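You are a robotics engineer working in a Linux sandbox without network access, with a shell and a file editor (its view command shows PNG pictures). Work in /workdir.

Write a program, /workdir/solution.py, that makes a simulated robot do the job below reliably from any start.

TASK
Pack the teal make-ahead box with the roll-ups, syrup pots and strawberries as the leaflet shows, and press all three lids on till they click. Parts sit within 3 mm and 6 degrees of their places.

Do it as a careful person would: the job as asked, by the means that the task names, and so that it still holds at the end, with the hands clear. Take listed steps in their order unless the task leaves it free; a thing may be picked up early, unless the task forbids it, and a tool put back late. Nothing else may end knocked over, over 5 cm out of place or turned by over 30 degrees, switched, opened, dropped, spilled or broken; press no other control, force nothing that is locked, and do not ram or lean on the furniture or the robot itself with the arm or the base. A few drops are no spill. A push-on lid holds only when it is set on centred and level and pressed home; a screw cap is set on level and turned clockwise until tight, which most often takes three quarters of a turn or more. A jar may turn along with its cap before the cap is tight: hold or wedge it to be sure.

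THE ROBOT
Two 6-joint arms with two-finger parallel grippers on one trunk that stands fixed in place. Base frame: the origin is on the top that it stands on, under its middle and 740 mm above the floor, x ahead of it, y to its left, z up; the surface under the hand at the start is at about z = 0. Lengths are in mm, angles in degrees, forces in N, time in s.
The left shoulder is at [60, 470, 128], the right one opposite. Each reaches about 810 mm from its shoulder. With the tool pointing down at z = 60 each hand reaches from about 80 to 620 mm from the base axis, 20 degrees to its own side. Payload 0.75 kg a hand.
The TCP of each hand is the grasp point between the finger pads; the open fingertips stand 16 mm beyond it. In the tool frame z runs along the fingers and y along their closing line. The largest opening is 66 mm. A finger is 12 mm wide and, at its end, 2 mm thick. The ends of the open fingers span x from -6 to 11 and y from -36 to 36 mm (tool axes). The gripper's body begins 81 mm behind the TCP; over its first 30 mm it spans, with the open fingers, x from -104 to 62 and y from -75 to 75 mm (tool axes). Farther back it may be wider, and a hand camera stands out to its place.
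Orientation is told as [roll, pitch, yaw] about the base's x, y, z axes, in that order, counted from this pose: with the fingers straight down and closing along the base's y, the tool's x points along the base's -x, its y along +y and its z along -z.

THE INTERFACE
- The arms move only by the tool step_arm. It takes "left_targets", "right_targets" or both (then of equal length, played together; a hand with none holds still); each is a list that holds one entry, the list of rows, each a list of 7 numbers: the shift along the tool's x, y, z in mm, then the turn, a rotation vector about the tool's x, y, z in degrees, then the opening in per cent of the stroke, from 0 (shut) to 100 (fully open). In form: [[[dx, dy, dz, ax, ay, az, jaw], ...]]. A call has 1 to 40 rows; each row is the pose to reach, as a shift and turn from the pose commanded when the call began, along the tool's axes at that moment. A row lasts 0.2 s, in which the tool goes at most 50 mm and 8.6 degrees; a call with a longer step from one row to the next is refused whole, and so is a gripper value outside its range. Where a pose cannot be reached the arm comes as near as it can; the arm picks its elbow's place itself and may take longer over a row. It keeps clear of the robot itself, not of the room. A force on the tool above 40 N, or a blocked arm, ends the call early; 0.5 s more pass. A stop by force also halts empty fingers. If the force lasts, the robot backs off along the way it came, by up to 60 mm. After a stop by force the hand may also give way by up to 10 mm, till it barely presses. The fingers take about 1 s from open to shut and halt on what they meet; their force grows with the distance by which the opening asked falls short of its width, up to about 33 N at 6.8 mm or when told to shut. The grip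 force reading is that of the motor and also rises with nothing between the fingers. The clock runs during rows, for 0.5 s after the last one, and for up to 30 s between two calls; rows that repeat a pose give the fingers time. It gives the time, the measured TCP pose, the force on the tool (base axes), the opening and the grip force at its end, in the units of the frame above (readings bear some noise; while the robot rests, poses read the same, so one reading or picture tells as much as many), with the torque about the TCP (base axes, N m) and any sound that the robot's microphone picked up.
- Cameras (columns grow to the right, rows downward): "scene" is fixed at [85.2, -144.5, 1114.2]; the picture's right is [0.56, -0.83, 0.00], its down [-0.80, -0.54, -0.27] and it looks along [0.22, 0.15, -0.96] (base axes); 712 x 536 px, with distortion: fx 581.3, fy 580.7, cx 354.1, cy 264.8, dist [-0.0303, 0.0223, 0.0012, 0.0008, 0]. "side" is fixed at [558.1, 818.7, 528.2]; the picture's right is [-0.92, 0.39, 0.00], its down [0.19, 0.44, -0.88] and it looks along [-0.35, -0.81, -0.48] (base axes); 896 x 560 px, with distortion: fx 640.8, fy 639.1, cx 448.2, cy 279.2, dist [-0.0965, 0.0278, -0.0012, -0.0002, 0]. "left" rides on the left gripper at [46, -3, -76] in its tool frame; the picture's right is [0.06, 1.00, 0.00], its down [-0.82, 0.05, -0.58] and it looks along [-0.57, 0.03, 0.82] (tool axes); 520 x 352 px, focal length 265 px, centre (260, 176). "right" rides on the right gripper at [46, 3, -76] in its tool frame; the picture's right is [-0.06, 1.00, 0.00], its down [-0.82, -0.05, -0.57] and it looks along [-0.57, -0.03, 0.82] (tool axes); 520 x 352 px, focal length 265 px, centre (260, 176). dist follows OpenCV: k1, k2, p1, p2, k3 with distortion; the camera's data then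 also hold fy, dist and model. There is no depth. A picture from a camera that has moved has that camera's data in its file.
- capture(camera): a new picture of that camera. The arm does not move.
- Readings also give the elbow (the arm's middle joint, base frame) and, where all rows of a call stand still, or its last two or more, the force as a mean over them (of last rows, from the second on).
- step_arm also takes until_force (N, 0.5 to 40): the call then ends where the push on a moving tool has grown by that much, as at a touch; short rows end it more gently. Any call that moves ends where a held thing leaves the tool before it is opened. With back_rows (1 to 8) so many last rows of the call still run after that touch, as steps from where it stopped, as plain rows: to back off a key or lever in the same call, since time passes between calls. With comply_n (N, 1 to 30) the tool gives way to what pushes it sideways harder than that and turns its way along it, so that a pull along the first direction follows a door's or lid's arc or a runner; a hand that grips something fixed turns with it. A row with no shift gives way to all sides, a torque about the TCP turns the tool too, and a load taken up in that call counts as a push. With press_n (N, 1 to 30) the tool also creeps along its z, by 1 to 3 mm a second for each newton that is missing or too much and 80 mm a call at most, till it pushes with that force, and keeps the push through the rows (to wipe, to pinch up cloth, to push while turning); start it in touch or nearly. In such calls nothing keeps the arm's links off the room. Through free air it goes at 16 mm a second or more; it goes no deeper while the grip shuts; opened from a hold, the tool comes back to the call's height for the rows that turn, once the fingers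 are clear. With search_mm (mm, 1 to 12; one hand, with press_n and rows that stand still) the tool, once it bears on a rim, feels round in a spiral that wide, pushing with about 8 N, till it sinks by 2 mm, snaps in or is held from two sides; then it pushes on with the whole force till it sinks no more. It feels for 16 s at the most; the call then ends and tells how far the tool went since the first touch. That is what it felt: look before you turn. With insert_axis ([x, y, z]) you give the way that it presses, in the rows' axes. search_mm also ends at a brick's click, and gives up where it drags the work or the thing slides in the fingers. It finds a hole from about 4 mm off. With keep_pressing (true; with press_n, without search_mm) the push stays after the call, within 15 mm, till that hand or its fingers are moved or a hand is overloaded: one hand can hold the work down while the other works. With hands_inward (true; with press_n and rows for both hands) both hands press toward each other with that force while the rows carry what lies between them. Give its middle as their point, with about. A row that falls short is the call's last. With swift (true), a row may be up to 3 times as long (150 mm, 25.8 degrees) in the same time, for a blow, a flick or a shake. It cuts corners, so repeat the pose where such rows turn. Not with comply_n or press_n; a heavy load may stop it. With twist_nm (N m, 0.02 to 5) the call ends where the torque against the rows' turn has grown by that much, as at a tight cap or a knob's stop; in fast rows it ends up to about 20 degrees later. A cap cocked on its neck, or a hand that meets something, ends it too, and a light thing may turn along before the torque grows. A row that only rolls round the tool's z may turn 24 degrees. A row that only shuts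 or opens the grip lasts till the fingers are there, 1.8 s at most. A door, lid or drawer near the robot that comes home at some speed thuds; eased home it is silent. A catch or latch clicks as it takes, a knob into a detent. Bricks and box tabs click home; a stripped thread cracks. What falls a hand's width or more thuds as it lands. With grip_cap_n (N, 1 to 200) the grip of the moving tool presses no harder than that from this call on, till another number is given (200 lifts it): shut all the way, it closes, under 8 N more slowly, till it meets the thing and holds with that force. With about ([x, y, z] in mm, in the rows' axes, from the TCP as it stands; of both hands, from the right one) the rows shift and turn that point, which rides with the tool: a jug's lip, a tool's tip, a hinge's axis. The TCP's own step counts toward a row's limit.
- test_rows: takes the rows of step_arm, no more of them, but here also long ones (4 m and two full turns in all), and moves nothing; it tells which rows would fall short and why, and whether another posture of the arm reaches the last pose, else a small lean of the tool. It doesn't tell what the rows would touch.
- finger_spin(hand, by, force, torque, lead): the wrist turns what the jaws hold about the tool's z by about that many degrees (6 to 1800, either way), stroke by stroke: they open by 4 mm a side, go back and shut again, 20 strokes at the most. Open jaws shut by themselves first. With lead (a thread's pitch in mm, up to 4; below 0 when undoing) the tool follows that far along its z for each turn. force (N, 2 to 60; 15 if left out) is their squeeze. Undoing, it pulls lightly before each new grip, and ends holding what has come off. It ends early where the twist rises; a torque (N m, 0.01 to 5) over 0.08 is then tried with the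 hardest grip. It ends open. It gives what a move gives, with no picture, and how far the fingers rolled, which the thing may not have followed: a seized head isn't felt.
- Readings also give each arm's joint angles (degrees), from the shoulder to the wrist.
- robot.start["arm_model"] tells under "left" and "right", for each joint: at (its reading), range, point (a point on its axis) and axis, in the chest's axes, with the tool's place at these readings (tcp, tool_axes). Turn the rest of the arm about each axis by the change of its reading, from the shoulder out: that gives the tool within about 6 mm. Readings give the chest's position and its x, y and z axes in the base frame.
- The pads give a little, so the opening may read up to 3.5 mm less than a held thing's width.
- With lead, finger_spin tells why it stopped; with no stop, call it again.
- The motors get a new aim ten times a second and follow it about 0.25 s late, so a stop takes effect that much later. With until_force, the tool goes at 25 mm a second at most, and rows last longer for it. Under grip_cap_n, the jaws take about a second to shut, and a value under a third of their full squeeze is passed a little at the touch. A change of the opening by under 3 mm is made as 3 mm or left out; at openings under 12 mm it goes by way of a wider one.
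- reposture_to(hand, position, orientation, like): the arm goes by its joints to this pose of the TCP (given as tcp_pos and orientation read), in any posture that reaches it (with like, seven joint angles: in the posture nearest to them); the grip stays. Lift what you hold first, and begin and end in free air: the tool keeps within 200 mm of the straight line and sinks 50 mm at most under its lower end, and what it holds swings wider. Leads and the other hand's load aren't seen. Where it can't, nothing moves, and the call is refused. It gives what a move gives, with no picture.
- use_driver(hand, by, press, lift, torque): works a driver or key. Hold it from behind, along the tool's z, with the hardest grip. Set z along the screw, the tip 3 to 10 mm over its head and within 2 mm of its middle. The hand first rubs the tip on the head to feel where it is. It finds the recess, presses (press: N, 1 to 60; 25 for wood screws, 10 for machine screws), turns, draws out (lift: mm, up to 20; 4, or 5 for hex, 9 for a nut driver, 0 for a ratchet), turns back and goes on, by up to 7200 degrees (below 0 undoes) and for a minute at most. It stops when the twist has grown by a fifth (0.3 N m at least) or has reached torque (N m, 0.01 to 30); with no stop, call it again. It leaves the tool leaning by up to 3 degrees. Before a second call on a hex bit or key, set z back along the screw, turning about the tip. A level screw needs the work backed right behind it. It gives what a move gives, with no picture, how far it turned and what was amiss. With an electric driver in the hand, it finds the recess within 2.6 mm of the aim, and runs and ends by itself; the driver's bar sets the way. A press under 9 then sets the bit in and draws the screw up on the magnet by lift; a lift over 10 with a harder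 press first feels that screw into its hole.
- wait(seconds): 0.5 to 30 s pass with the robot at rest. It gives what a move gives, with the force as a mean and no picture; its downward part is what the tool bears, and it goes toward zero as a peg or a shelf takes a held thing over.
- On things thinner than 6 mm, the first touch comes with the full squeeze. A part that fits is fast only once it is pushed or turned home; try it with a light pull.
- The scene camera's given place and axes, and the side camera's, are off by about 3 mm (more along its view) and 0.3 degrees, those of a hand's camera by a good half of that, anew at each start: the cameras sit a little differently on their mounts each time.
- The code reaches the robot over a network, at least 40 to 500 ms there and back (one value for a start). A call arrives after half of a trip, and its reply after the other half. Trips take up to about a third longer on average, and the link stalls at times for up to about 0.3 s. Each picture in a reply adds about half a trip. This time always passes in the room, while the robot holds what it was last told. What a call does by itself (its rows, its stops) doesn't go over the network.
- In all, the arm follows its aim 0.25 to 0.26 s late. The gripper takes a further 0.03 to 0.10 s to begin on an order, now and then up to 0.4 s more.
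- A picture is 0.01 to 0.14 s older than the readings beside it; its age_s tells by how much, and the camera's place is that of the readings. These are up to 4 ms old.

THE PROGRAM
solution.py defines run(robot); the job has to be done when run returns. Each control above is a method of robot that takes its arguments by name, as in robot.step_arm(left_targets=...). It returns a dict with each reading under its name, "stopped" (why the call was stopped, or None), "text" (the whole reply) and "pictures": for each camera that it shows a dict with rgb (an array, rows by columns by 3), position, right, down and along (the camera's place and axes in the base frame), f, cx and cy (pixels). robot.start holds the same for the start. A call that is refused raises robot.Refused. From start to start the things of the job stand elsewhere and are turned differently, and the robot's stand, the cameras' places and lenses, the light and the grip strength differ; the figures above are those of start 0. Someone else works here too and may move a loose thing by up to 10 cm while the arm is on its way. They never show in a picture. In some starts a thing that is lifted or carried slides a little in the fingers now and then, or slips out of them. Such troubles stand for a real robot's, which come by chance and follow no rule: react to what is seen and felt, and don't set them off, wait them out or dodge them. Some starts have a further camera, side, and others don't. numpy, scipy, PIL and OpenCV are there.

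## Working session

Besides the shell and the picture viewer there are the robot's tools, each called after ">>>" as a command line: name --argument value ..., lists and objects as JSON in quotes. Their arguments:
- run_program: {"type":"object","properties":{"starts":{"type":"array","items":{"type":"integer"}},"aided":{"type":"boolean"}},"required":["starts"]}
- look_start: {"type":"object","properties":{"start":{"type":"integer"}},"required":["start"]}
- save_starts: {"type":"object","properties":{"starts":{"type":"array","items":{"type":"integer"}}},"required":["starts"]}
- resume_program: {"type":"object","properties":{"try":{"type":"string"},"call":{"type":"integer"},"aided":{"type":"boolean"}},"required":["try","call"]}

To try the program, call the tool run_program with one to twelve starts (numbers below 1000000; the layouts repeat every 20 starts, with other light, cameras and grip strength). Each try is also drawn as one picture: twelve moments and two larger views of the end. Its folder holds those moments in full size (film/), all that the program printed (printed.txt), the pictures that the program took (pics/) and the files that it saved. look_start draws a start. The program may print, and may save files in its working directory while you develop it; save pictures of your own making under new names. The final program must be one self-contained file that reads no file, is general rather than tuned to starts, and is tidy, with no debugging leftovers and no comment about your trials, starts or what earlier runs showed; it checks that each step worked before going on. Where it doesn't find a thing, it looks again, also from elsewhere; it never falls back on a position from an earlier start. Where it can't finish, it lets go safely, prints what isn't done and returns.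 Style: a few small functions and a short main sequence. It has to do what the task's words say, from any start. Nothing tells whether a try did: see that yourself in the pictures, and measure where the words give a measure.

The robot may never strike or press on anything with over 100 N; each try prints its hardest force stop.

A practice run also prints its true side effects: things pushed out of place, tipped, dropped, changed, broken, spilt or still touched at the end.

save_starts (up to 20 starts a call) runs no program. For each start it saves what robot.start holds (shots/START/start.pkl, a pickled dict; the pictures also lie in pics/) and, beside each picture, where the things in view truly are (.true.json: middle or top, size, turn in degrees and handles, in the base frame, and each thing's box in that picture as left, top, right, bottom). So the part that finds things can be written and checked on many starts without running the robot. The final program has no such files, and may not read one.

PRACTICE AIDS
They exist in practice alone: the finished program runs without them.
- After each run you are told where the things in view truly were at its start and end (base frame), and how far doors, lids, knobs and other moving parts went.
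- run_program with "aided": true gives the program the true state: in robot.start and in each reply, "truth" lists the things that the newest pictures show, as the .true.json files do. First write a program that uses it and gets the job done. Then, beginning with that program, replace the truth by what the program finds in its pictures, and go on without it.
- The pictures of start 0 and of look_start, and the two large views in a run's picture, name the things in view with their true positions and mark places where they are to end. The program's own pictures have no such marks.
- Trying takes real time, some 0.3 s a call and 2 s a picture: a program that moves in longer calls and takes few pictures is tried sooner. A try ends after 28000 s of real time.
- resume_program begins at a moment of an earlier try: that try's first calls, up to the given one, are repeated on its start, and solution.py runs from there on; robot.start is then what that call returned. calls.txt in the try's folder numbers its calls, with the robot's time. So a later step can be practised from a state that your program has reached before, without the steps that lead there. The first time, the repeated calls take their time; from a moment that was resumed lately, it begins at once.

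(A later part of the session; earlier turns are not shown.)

```bash
cd /workdir; cat > dev/exlib.py <<'EOF'
import numpy as np, pickle, time
from scipy.spatial.transform import Rotation as Rot
R0 = np.diag([-1., 1., -1.])
def rpy(o): return Rot.from_euler('xyz', o, degrees=True).as_matrix() @ R0
SH = {'left': np.array([60., 470, 128]), 'right': np.array([60., -470, 128])}
def ik(side, p, R):
    w = np.array(p, float) - 199.8 * R[:, 2] - SH[side]
    q1 = np.arctan2(w[1], w[0]); r = np.hypot(w[0], w[1]); d = np.linalg.norm(w)
    a, b, off = np.hypot(59.55, 300), 300., np.arctan2(59.55, 300)
    c = (d * d - a * a - b * b) / (2 * a * b)
    if c > 1: return None, d
    e = np.arccos(c)
    q2 = np.arctan2(r, w[2]) - np.arctan2(b * np.sin(e), a + b * np.cos(e)) - off
    q4 = e + off
    M = Rot.from_euler('ZY', [q1, q2 + q4]).as_matrix().T @ R
    q5, q6, q7 = Rot.from_matrix(M).as_euler('ZYZ')
    return np.degrees([q1, q2, q4, q5, q6, q7]), d
LOG = []
class Arm:
    def __init__(s, robot, side):
        s.robot, s.side = robot, side
        s.r = robot.start
        s.p, s.R = s.pos(), s.rot()
        s.jaw = 100 * s.r[s.side + '_opening'] / 66
    def pos(s): return np.array(s.r[s.side + '_tcp_pos'])
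    def rot(s): return rpy(s.r[s.side + '_orientation'])
    def rows(s, p, R, jaw, step=40, turn=8):
        d = s.R.T @ (p - s.p); w = Rot.from_matrix(s.R.T @ R).as_rotvec(degrees=True)
        n = int(max(1, np.ceil(np.linalg.norm(d) / step), np.ceil(np.linalg.norm(w) / turn)))
        return [[*(d * k / n), *(w * k / n), jaw] for k in range(1, n + 1)]
    def go(s, p=None, o=None, jaw=None, step=40, hold=0, tag='', **kw):
        p = s.p if p is None else np.array(p, float); R = s.R if o is None else (rpy(o) if np.ndim(o) == 1 else o)
        q, d = ik(s.side, p, R)
        if q is None or d > 602 or q[4] > 125:
            print('UNREACHABLE', s.side, p, o, d, q); return None
        if jaw is not None: s.jaw = jaw
        rows = s.rows(p, R, s.jaw, step); rows += rows[-1:] * hold
        s.r = s.robot.step_arm(**{s.side + '_targets': [[[float(v) for v in r] for r in rows]]}, **kw)
        s.p, s.R = p, R
        LOG.append(dict(kind='go', side=s.side, tag=tag, p=p, R=R, r=s.r))
        e = Rot.from_matrix(s.rot() @ R.T).as_rotvec(degrees=True)
        extra = [l for l in s.r['text'].split('\n') if not l.startswith(('left_', 'right_', 'chest', 'clock', 'left joints', 'right joints'))]
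        print(tag, s.side, 't', s.r['clock'], 'cmd', p.round(1), 'err', (s.pos() - p).round(1), e.round(1), 'F', s.r[s.side + '_contact_force'], 'open', s.r[s.side + '_opening'], s.r[s.side + '_grasp_force'], extra)
        if s.r['stopped'] or 'out of reach' in s.r['text']: s.p, s.R = s.pos(), s.rot()
        return s.r
    def snap(s, tag='', cam=None):
        r = s.robot.capture(camera=cam or s.side)
        LOG.append(dict(kind='snap', side=s.side, tag=tag, p=s.p, R=s.R, r=r, last=s.r))
        return r
def save(): pickle.dump(LOG, open('log.pkl', 'wb'))
EOF
cat > dev/ex1.py <<'EOF'
def run(robot):
    L, R = Arm(robot, 'left'), Arm(robot, 'right')
    L.go([380, 300, 250], [0, 0, 0])
    for p,o in [([500, 180, 240], [0, -15, 0]), ([540, 200, 215], [0, -25, 0]), ([520, 100, 200], [-15, -25, 0]), ([490, 110, 130], [-10, -15, 0]), ([500, 20, 200], [-30, -25, 0]), ([490, 20, 140], [-30, -20, 0])]:
        if L.go(p, o, hold=2): L.snap('leaf')
    L.go([340, 140, 200], [0, 0, 0])
    for p, o in [([330, 90, 200], [0, 25, 0]), ([330, 90, 140], [0, 25, 0]), ([330, 90, 100], [0, 0, 0]), ([320, 90, 100], [0, 10, -60]), ([320, 70, 100], [0, 10, -120])]:
        if L.go(p, o, hold=2): L.snap('box')
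    L.go([350, 400, 200], [0, 0, 0])
    R.go([300, -150, 200], [0, 0, 0])
    for p, o in [([250, -150, 110], [0, 0, 0]), ([200, -150, 80], [0, -10, 0]), ([400, -215, 160], [0, 20, 0]), ([340, -215, 80], [0, 0, 0]), ([250, -324, 70], [0, 0, 0])]:
        if R.go(p, o, hold=2): R.snap('lid')
    R.go([350, -300, 200], [0, 0, 0])
    for p,o in [([500, -100, 200], [15, -20, 0]), ([520, -40, 200], [25, -25, 0]), ([500, -40, 120], [25, -20, 0])]:
        if R.go(p, o, hold=2): R.snap('leaf')
    for p, o in [([390, 482, 150], [0, 20, 0]), ([340, 482, 90], [0, 0, 0]), ([380, 482, 100], [0, 10, -70]),([380, 326, 100], [0, 10, 0]), ([260, 326, 80], [0, 10, 0]),([260, 440, 80], [0, 10, 0])]:
        if L.go(p, o, hold=2): L.snap('food')
    save()
EOF
cat dev/exlib.py dev/ex1.py > solution.py
cat > dev/sheet.py <<'EOF'
import sys, pickle, cv2, numpy as np
def sheet(ims, out, cols=2, scale=1.5):
    ims=[cv2.resize(i,None,fx=scale,fy=scale,interpolation=cv2.INTER_CUBIC) for i in ims]
    while len(ims)%cols: ims.append(np.zeros_like(ims[0]))
    cv2.imwrite(out,np.vstack([np.hstack(ims[i:i+cols]) for i in range(0,len(ims),cols)]))
if __name__=='__main__':
    L=pickle.load(open(sys.argv[1]+'/log.pkl','rb'))
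    ims=[list(l['r']['pictures'].values())[0]['rgb'][::-1,::-1,::-1].copy() for l in L if l['kind']=='snap' and l['tag'] in sys.argv[2].split(',')]
    sheet(ims,'w/s.png',int(sys.argv[3]) if len(sys.argv)>3 else 2,float(sys.argv[4]) if len(sys.argv)>4 else 1.5)
EOF
```

```text
(no output)
```

>>> run_program --starts '[7]' --aided true

```text
start 7: the program ran to its end; ended at 67 s after 55 calls; force stops 0; side effects: none; picture: runs/004_start7/film.png
truly, at the start (base frame, mm): make-ahead box middle [305.0, 90.0, 28.0], turned -14.0 degrees; long divider middle [283.0, -160.0, 27.0], turned -90.0 degrees; short divider middle [243.0, -125.0, 27.0], turned -90.0 degrees; roll-up rack middle [400.0, 482.0, 24.0], turned -89.0 degrees; french toast roll-up middle [476.0, 328.0, 22.0], turned -89.0 degrees; french toast roll-up middle [420.0, 327.0, 22.0], turned -89.0 degrees; french toast roll-up middle [365.0, 326.0, 22.0], turned -89.0 degrees; french toast roll-up middle [309.0, 325.0, 22.0], turned -89.0 degrees; syrup pot middle [258.0, 528.0, 21.0], turned 100.0 degrees; garnish strawberry middle [245.0, 359.0, 21.0], turned -89.0 degrees; syrup pot middle [265.0, 439.0, 21.0], turned 130.0 degrees; garnish strawberry middle [246.0, 284.0, 21.0], turned -89.0 degrees; syrup pot lid middle [113.0, -170.0, 5.0], turned -68.0 degrees; syrup pot lid middle [276.0, -324.0, 9.0], turned 73.0 degrees; make-ahead box lid middle [415.0, -215.0, 18.0], turned -90.0 degrees; roll-up tray middle [357.0, 396.0, 9.0], turned -89.0 degrees
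truly, at the end (base frame, mm): make-ahead box middle [305.0, 90.0, 28.0], turned -14.0 degrees; long divider middle [283.0, -160.0, 27.0], turned -90.0 degrees; short divider middle [243.0, -125.0, 27.0], turned -90.0 degrees; roll-up rack middle [400.0, 482.0, 24.0], turned -89.0 degrees; french toast roll-up middle [476.0, 328.0, 22.0], turned -89.0 degrees; french toast roll-up middle [420.0, 327.0, 22.0], turned -89.0 degrees; french toast roll-up middle [365.0, 326.0, 22.0], turned -89.0 degrees; french toast roll-up middle [309.0, 325.0, 22.0], turned -89.0 degrees; syrup pot middle [258.0, 528.0, 21.0], turned 100.0 degrees; garnish strawberry middle [245.0, 359.0, 21.0], turned -89.0 degrees; syrup pot middle [265.0, 439.0, 21.0], turned 130.0 degrees; garnish strawberry middle [246.0, 284.0, 21.0], turned -89.0 degrees; syrup pot lid middle [113.0, -170.0, 5.0], turned -68.0 degrees; syrup pot lid middle [276.0, -324.0, 9.0], turned 73.0 degrees; make-ahead box lid middle [415.0, -215.0, 18.0], turned -90.0 degrees; roll-up tray middle [357.0, 396.0, 9.0], turned -89.0 degrees
0.] err [ 3.4 -2.2 -7.5] [0.8 0.2 0.1] F [2.9, -3.4, 1.0] open 66.0 0.0 []
 left t 17.1 cmd [330.  90. 200.] err [-0.2  0.  -2.1] [ 0.8 -0.5 -0.3] F [-3.7, 3.5, -2.3] open 66.0 0.0 []
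 left t 18.9 cmd [330.  90. 140.] err [ 0.  -0.7 -6.4] [ 1.1  0.  -0.1] F [2.2, -2.9, 0.7] open 66.0 0.0 []
 left t 21.1 cmd [330.  90. 100.] err [ -0.1   1.1 -10.4] [ 1.4  0.7 -0.3] F [2.8, -3.8, 0.6] open 66.0 0.1 []
 left t 24.1 cmd [320.  90. 100.] err [ 0.7  2.8 -2.1] [ 0.8 -0.2  0.2] F [-1.8, 2.9, -0.7] open 66.0 0.0 []
 left t 27.1 cmd [320.  70. 100.] err [ 2.1  1.3 -6.5] [1.1 0.1 0.3] F [1.6, -3.4, 1.0] open 66.0 0.0 []
 left t 31.2 cmd [350. 400. 200.] err [ 3.  -0.6 -0.9] [ 0.4 -0.  -0.2] F [2.4, -1.0, 1.0] open 66.0 0.0 []
 right t 33.7 cmd [ 300. -150.  200.] err [-1.  -2.  -2.5] [-0.8 -0.1  0.2] F [-0.9, -2.8, -1.2] open 66.0 0.1 []
 right t 35.4 cmd [ 250. -150.  110.] err [ 0.9 -1.8 -6.3] [-1.3  0.   0. ] F [2.1, 3.0, 0.3] open 66.0 0.1 []
 right t 37.2 cmd [ 200. -150.   80.] err [ 1.9 -2.5 -4. ] [-1.1 -0.4 -0.1] F [0.7, 2.7, -1.2] open 66.0 0.2 []
 right t 39.8 cmd [ 400. -215.  160.] err [ 0.4 -2.2 -1.9] [-0.8 -0.4 -0.2] F [-2.7, -3.0, -0.2] open 66.0 0.0 []
 right t 41.8 cmd [ 340. -215.   80.] err [ 1.5 -0.9 -5.1] [-0.8  0.5  0. ] F [2.0, 2.4, -0.9] open 66.0 0.1 []
 right t 43.9 cmd [ 250. -324.   70.] err [ 1.2  0.9 -1.4] [-0.5 -0.2 -0. ] F [1.8, 1.9, 0.6] open 66.0 0.0 []
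 right t 45.9 cmd [ 350. -300.  200.] err [-1.5 -0.2 -1.7] [-0.5 -0.4  0.1] F [-1.7, -1.4, -0.9] open 66.0 0.0 []
 right t 48.4 cmd [ 500. -100.  200.] err [-1.5 -1.6 -2.3] [-0.9  0.4  0.2] F [-3.4, -2.8, -1.9] open 66.0 0.0 []
 right t 50.1 cmd [520. -40. 200.] err [-1.9 -2.1 -5.2] [-1.3  0.4  0. ] F [-3.1, -3.0, -1.0] open 66.0 0.1 []
 right t 52.1 cmd [500. -40. 120.] err [ 2.2 -1.6 -0.8] [-0.8 -0.2 -0.1] F [0.2, 0.0, 1.3] open 66.0 0.1 []
 left t 54.1 cmd [390. 482. 150.] err [-0.8 -0.4  0.1] [-0.1 -0.   0.1] F [-2.7, -0.5, -1.4] open 66.0 0.1 []
 left t 56.1 cmd [340. 482.  90.] err [ 1.5 -0.5 -1.1] [ 0.   0.6 -0.1] F [2.6, 0.8, -0.4] open 66.0 0.0 []
 left t 59.2 cmd [380. 482. 100.] err [-2.4  0.   0. ] [-0.1 -0.1  0.5] F [-3.0, 0.3, -0.4] open 66.0 0.0 []
 left t 62.5 cmd [380. 326. 100.] err [-0.8  2.8 -0.3] [ 0.5  0.1 -0.3] F [-2.7, 1.8, -0.7] open 66.0 0.0 []
 left t 64.7 cmd [260. 326.  80.] err [ 2.3  1.5 -1.1] [ 0.7  0.2 -0.3] F [2.8, -1.9, -0.1] open 66.0 0.1 []
 left t 66.7 cmd [260. 440.  80.] err [ 3.1 -1.5  1.3] [-0.  -0.1 -0.1] F [2.5, -0.8, -0.4] open 66.0 0.0 []
```

```bash
cd /workdir; python3 dev/sheet.py runs/004_start7 leaf 3 1.25; head -8 runs/004_start7/printed.txt
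```

```text
 left t 1.6 cmd [380. 300. 250.] err [-2.   0.5 -0.8] [ 0.2  0.3 -0.2] F [-1.6, 1.4, -1.8] open 66.0 0.0 []
 left t 3.7 cmd [500. 180. 240.] err [-1.4 -0.1 -2.1] [ 0.6  0.1 -0.3] F [-4.2, 2.8, -2.6] open 66.0 0.0 []
 left t 5.5 cmd [540. 200. 215.] err [  0.6  -2.  -12.2] [ 1.   1.3 -0.2] F [4.5, -3.0, 0.8] open 66.0 0.0 []
 left t 7.5 cmd [520. 100. 200.] err [-1.7  1.4 -2.5] [ 1.   0.2 -0.1] F [-2.5, 2.9, -0.4] open 66.0 0.0 []
 left t 9.3 cmd [490. 110. 130.] err [0.6 0.5 2.5] [ 0.2 -0.5 -0.2] F [0.8, 0.4, 1.5] open 66.0 0.0 []
 left t 11.3 cmd [500.  20. 200.] err [-1.7  2.6 -5.5] [1.5 0.5 0.2] F [-3.0, 3.1, -1.4] open 66.0 0.0 []
 left t 13.0 cmd [490.  20. 140.] err [-0.5 -0.2 -0.6] [ 0.5 -0.3  0.1] F [-1.1, 1.5, 0.3] open 66.0 0.0 []
 left t 15.2 cmd [340. 140. 200.] err [ 3.4 -2.2 -7.5] [0.8 0.2 0.1] F [2.9, -3.4, 1.0] open 66.0 0.0 []
```

View /workdir/w/s.png

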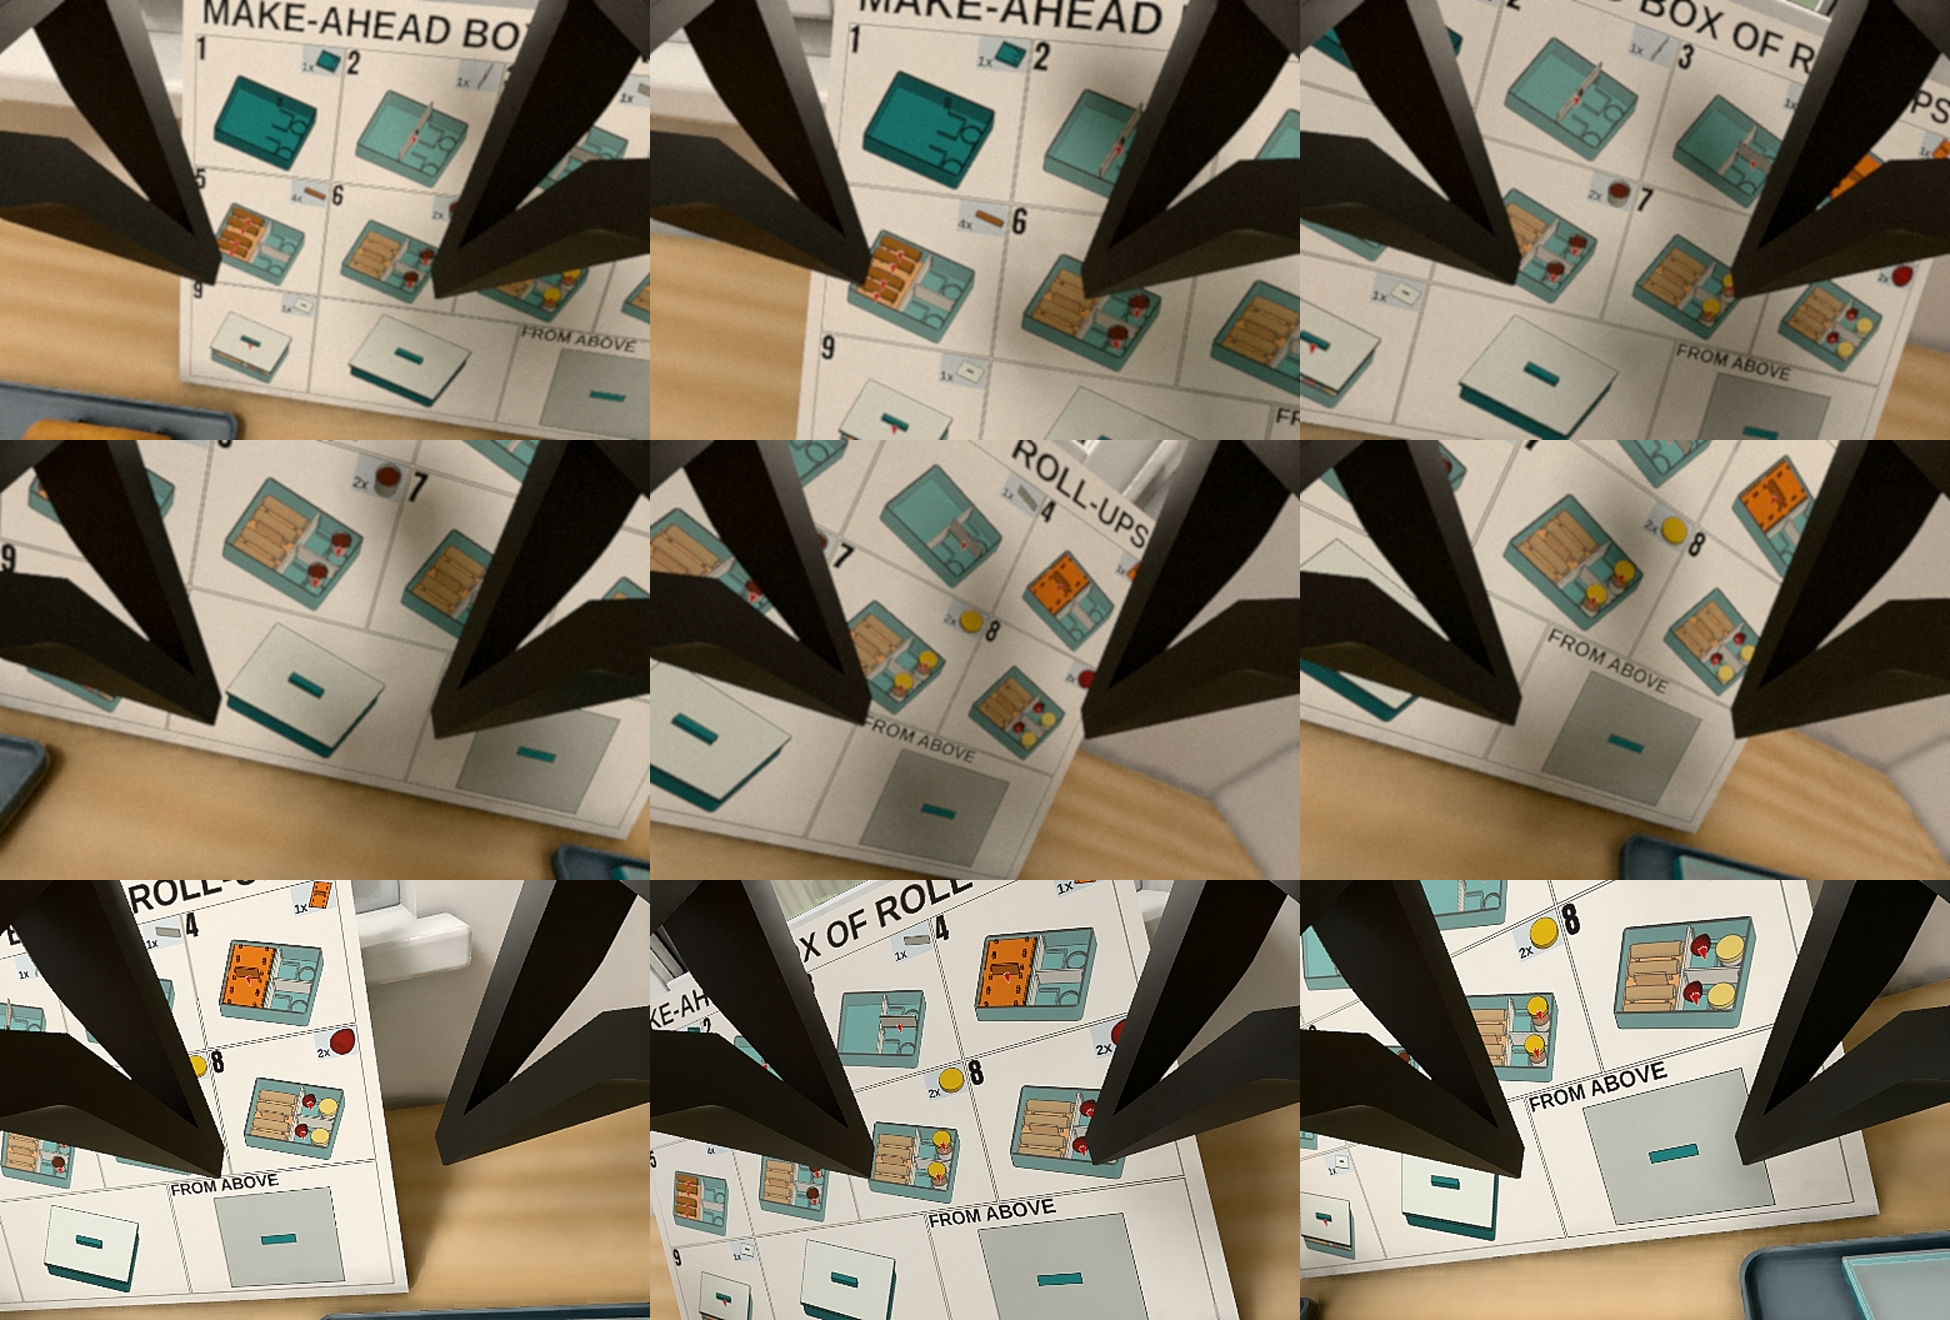

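```bash
cd /workdir; python3 -c "
import cv2,numpy as np
im=cv2.imread('w/s.png')
def c(x,y,w=160): return cv2.resize(im[y-w//2:y+w//2,x-w//2:x+w//2],(640,640),interpolation=cv2.INTER_LANCZOS4)
cv2.imwrite('w/z.png',np.vstack([np.hstack([c(1685,972),c(1035,972),c(880,1030)]),np.hstack([c(1570,100),c(910,285),c(290,545)])]))
"; python3 dev/sheet.py runs/004_start7 box 3 1.25
```

```text
(no output)
```

View /workdir/w/z.png

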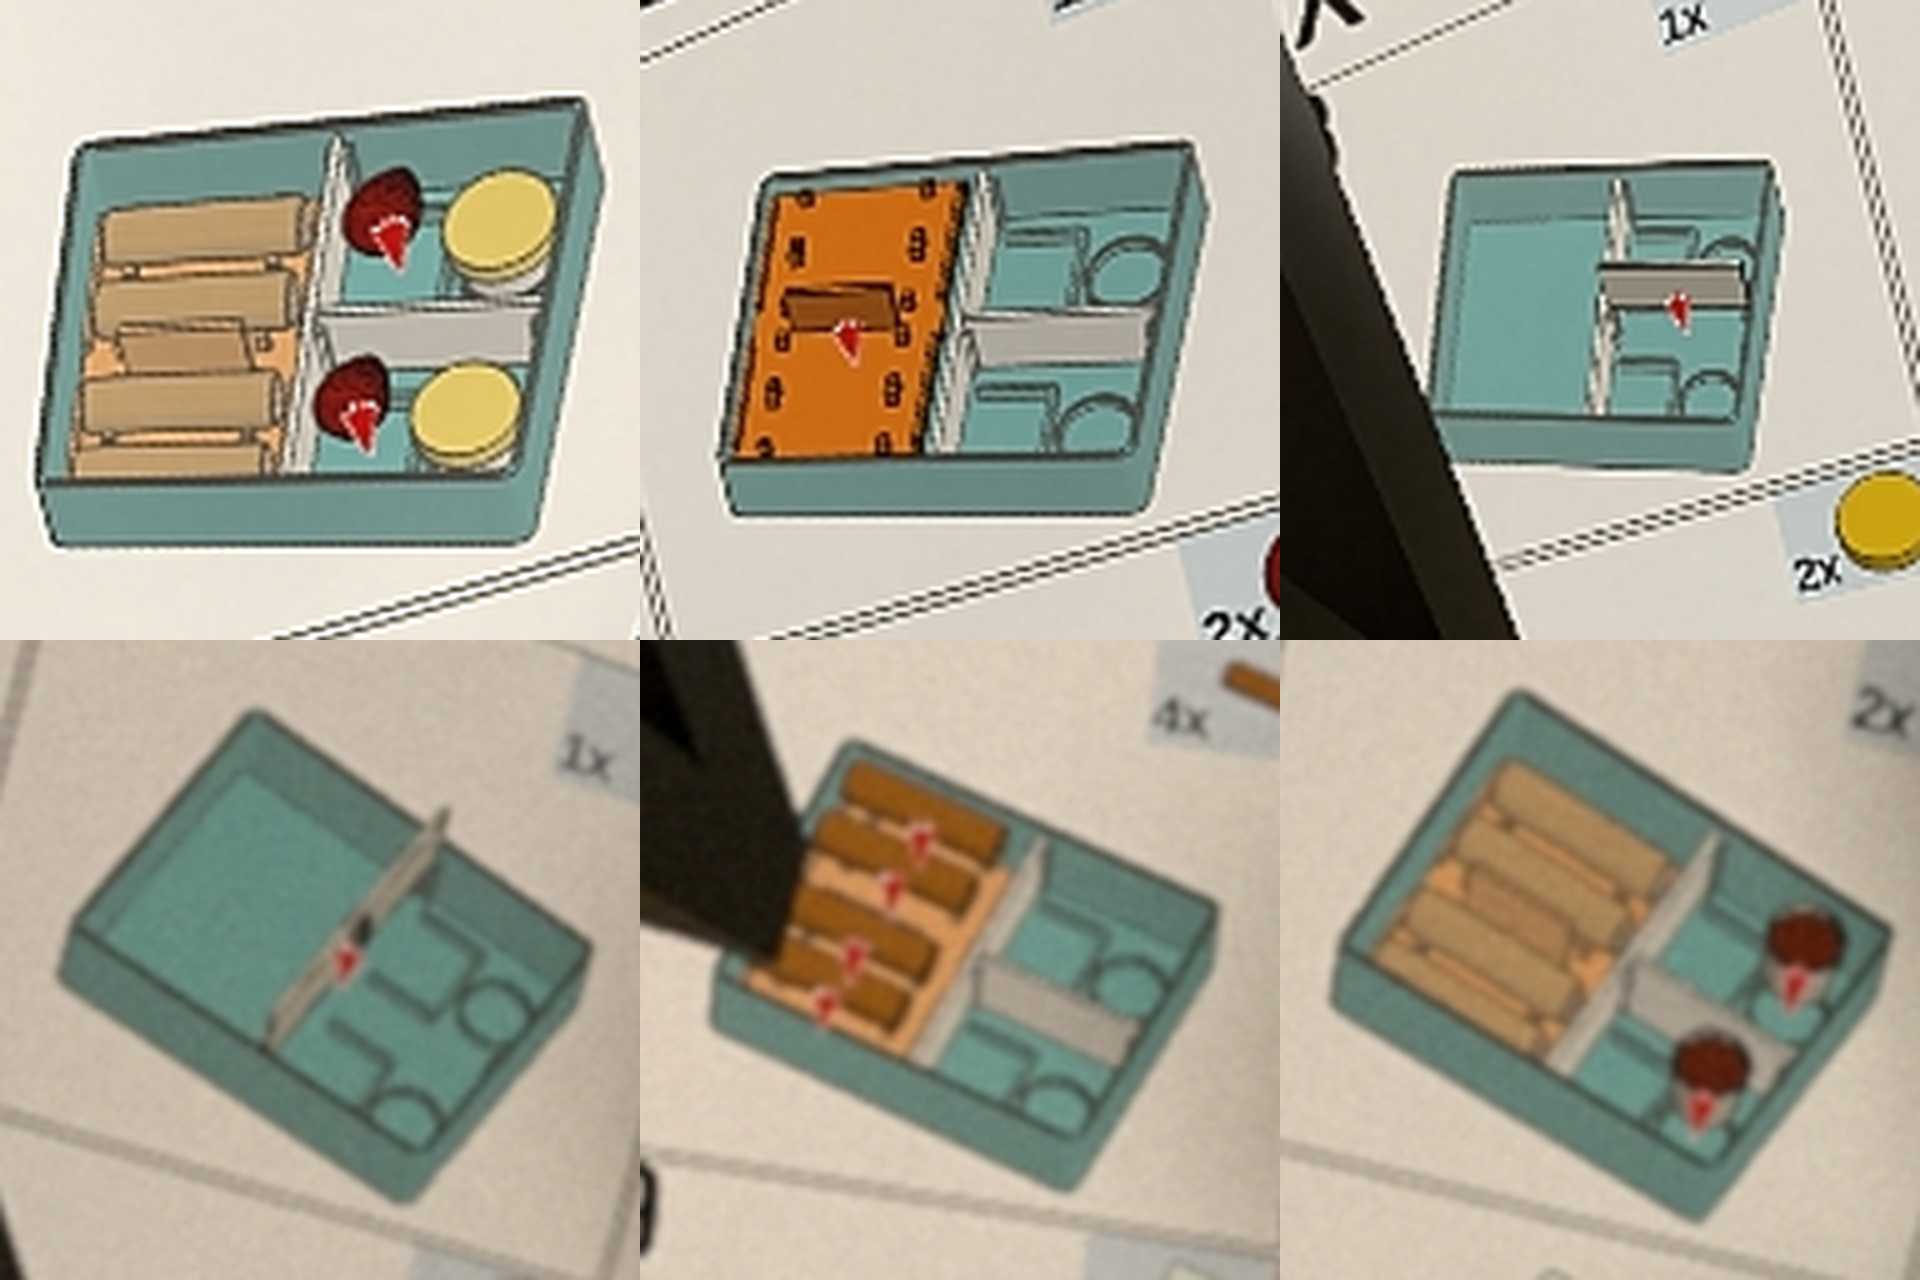

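View /workdir/w/s.png

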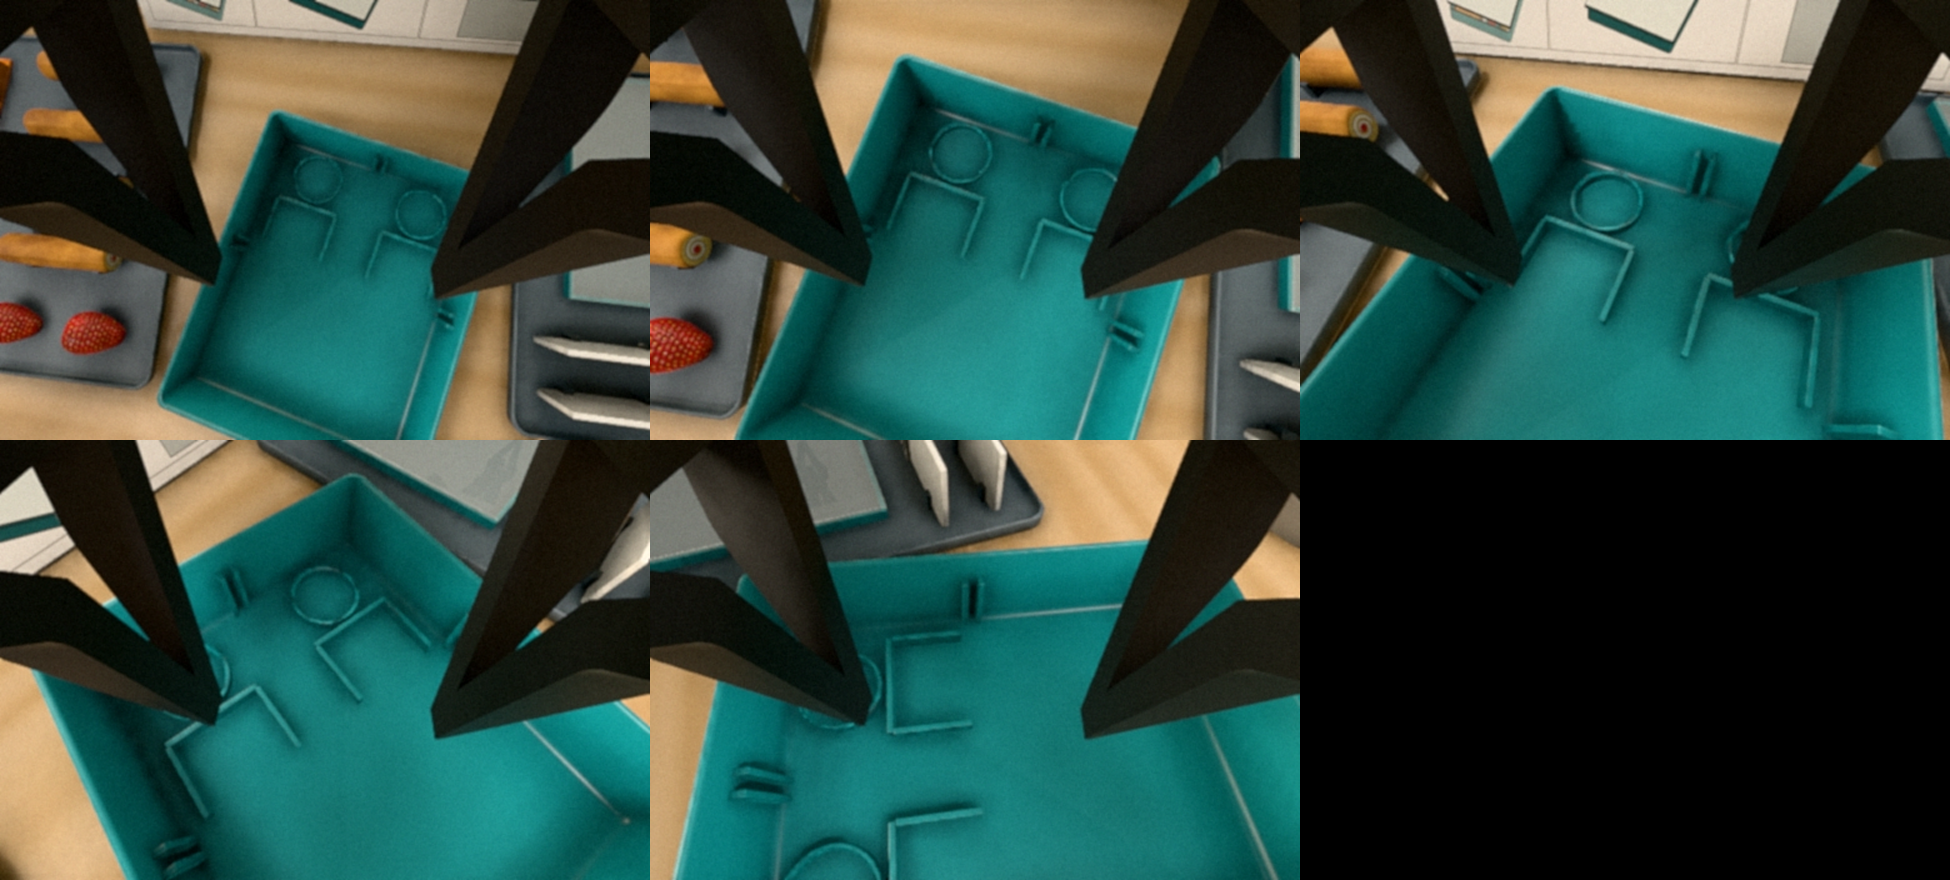

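```bash
cd /workdir; python3 dev/sheet.py runs/004_start7 lid 3 1.25; cp w/s.png w/s1.png; python3 dev/sheet.py runs/004_start7 food 3 1.25
```

```text
(no output)
```

View /workdir/w/s1.png

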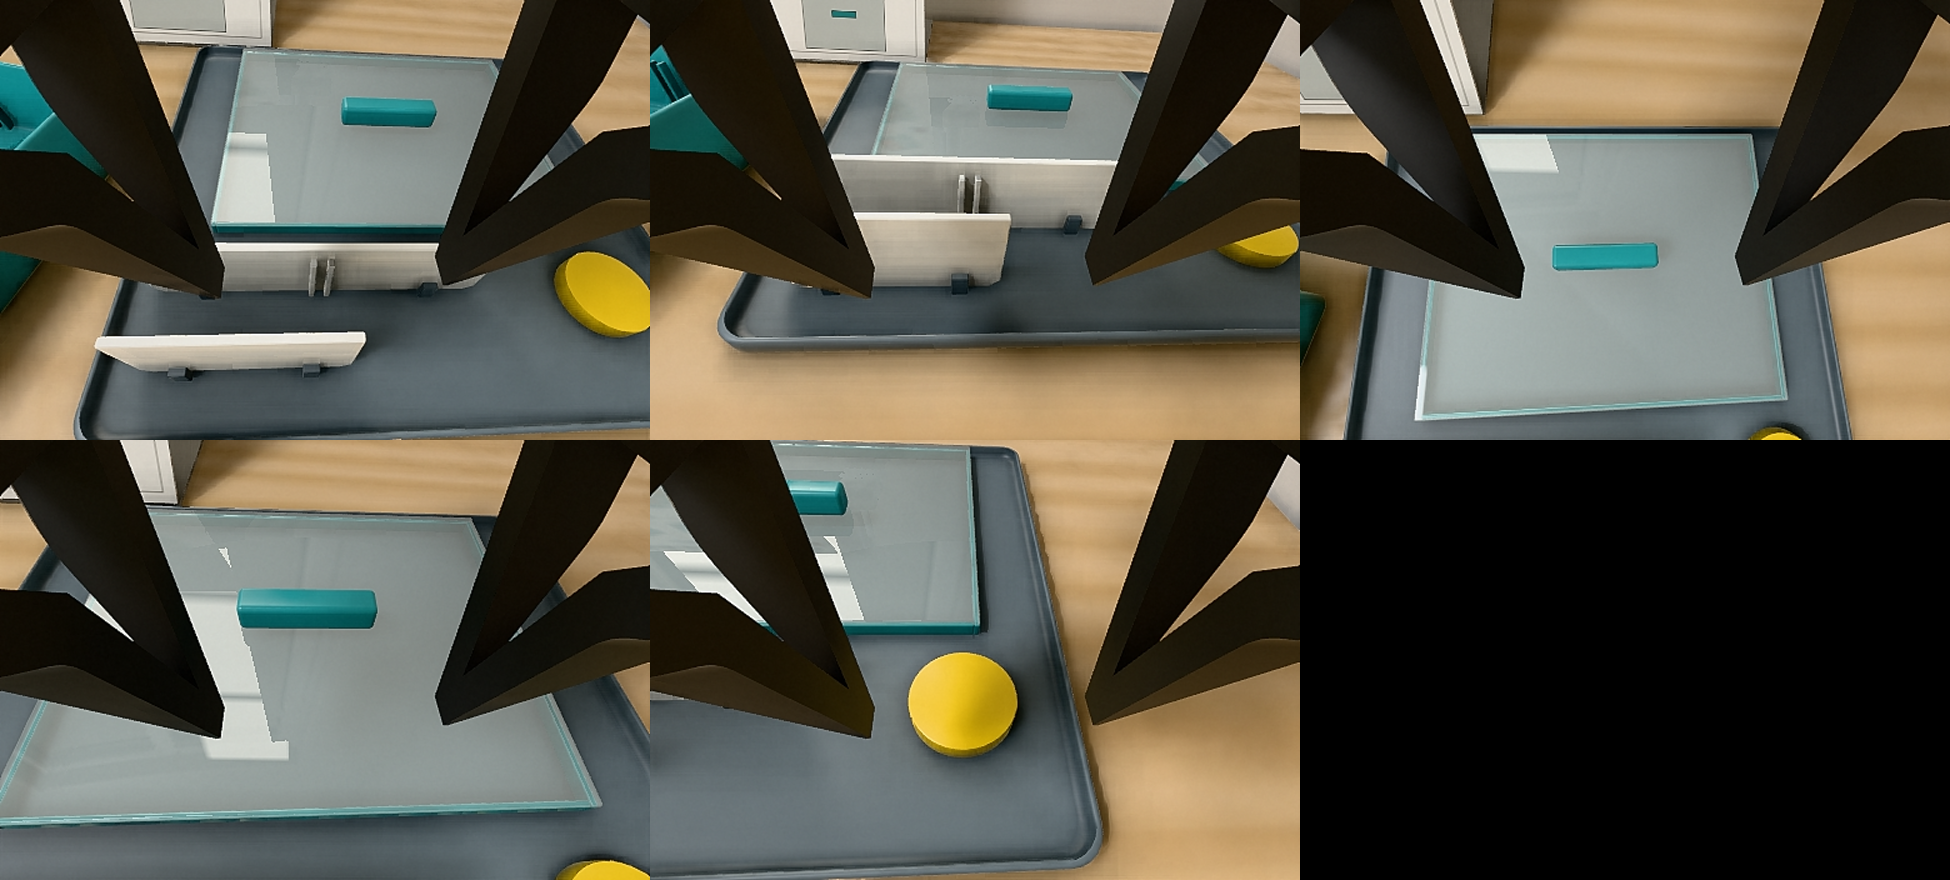

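View /workdir/w/s.png

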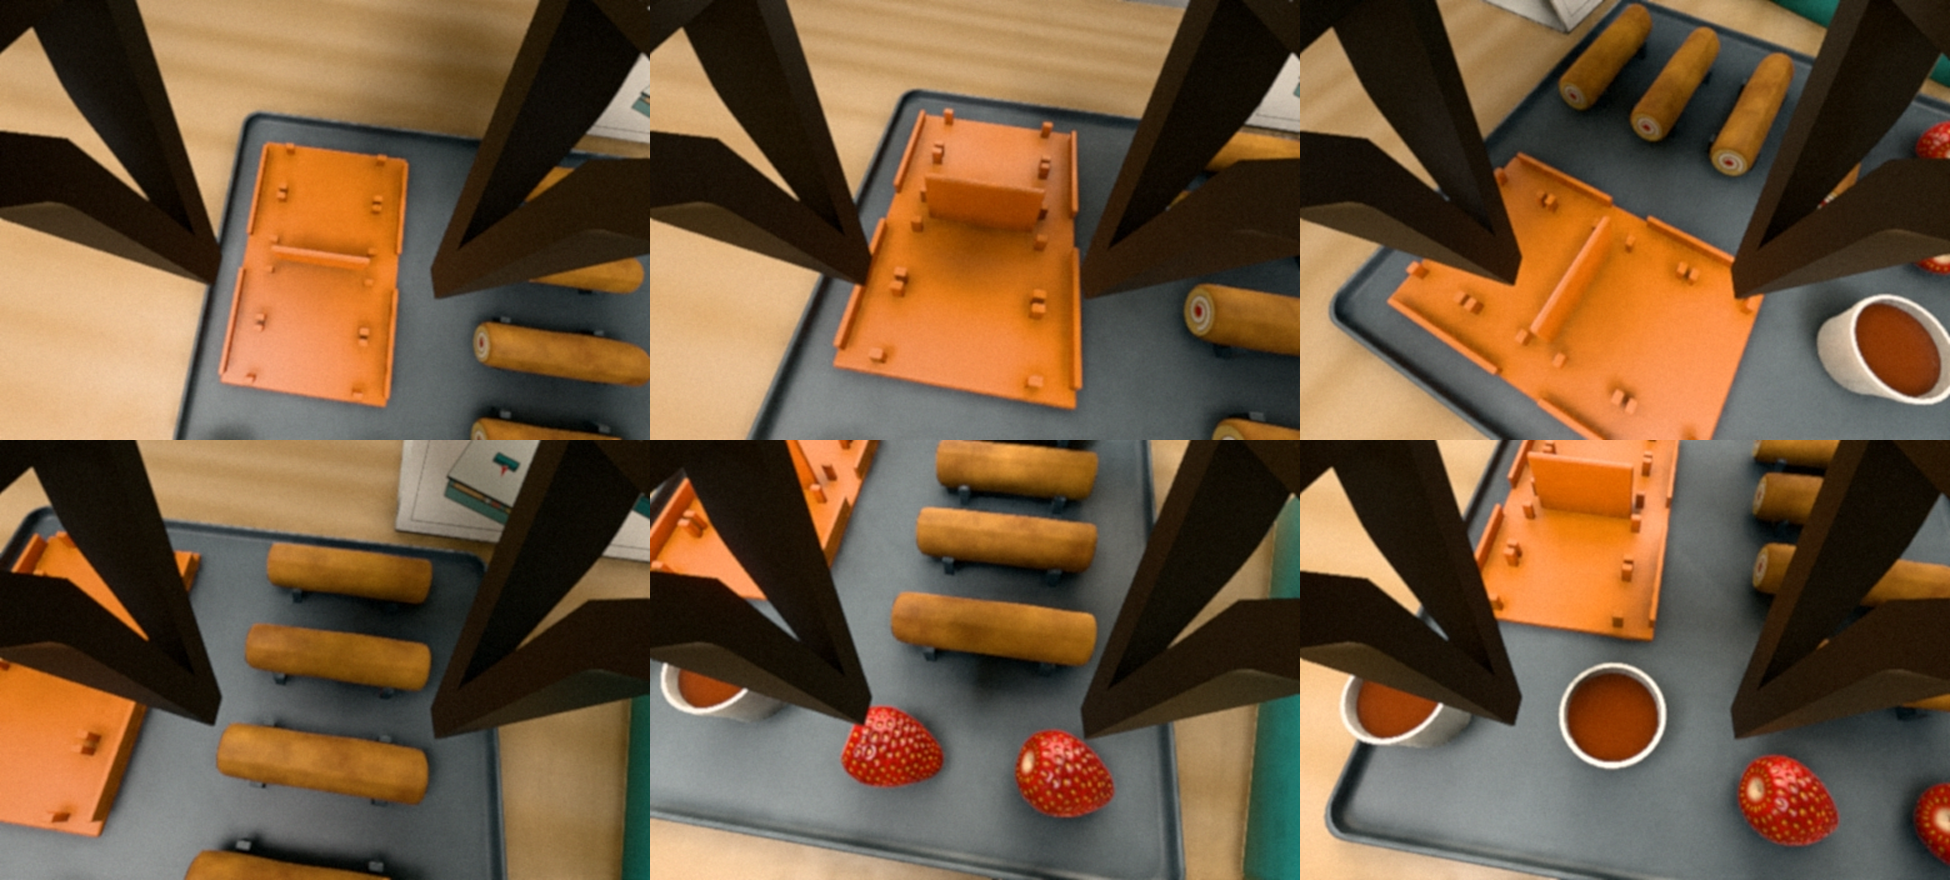

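```bash
cd /workdir; python3 -c "
import pickle,cv2,numpy as np
ims=[]
for s in range(20):
    d=pickle.load(open(f'shots/{s}/start.pkl','rb'))
    for c in ('left','right'):
        im=d['pictures'][c]['rgb'][::-1,::-1,::-1].copy()
        cv2.putText(im,f'{s}{c[0]}',(5,40),0,1.4,(255,255,255),3)
        ims.append(cv2.resize(im,(260,176),interpolation=cv2.INTER_AREA))
        g=cv2.cvtColor(d['pictures'][c]['rgb'],cv2.COLOR_RGB2GRAY).astype(float)
        gx=np.hypot(cv2.Sobel(g,-1,1,0),cv2.Sobel(g,-1,0,1))
        print(s,c[0],'%.0f/%.1f'%(np.percentile(gx,99.7),np.median(np.abs(cv2.Laplacian(g,-1)))),end='; ')
cv2.imwrite('w/s.png',np.vstack([np.hstack(ims[i:i+6]+[np.zeros_like(ims[0])]*(6-len(ims[i:i+6]))) for i in range(0,40,6)]))
a=[cv2.imread(f'w/scenes{i}.png') for i in (3,4)]
cv2.imwrite('w/s1.png',cv2.resize(np.hstack(a),None,fx=.65,fy=.65,interpolation=cv2.INTER_AREA))
"
```

```text
0 l 770/4.0; 0 r 589/3.0; 1 l 478/6.0; 1 r 654/4.0; 2 l 906/5.0; 2 r 589/5.0; 3 l 338/3.0; 3 r 711/4.0; 4 l 475/4.0; 4 r 628/5.0; 5 l 476/3.0; 5 r 438/3.0; 6 l 685/3.0; 6 r 421/2.0; 7 l 395/4.0; 7 r 600/2.0; 8 l 623/3.0; 8 r 657/4.0; 9 l 520/5.0; 9 r 687/2.0; 10 l 628/3.0; 10 r 541/4.0; 11 l 400/3.0; 11 r 359/3.0; 12 l 643/4.0; 12 r 651/3.0; 13 l 741/2.0; 13 r 608/5.0; 14 l 471/5.0; 14 r 397/2.0; 15 l 638/3.0; 15 r 746/6.0; 16 l 564/3.0; 16 r 581/2.0; 17 l 688/3.0; 17 r 421/3.0; 18 l 546/2.0; 18 r 356/4.0; 19 l 675/2.0; 19 r 531/2.0; 
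```

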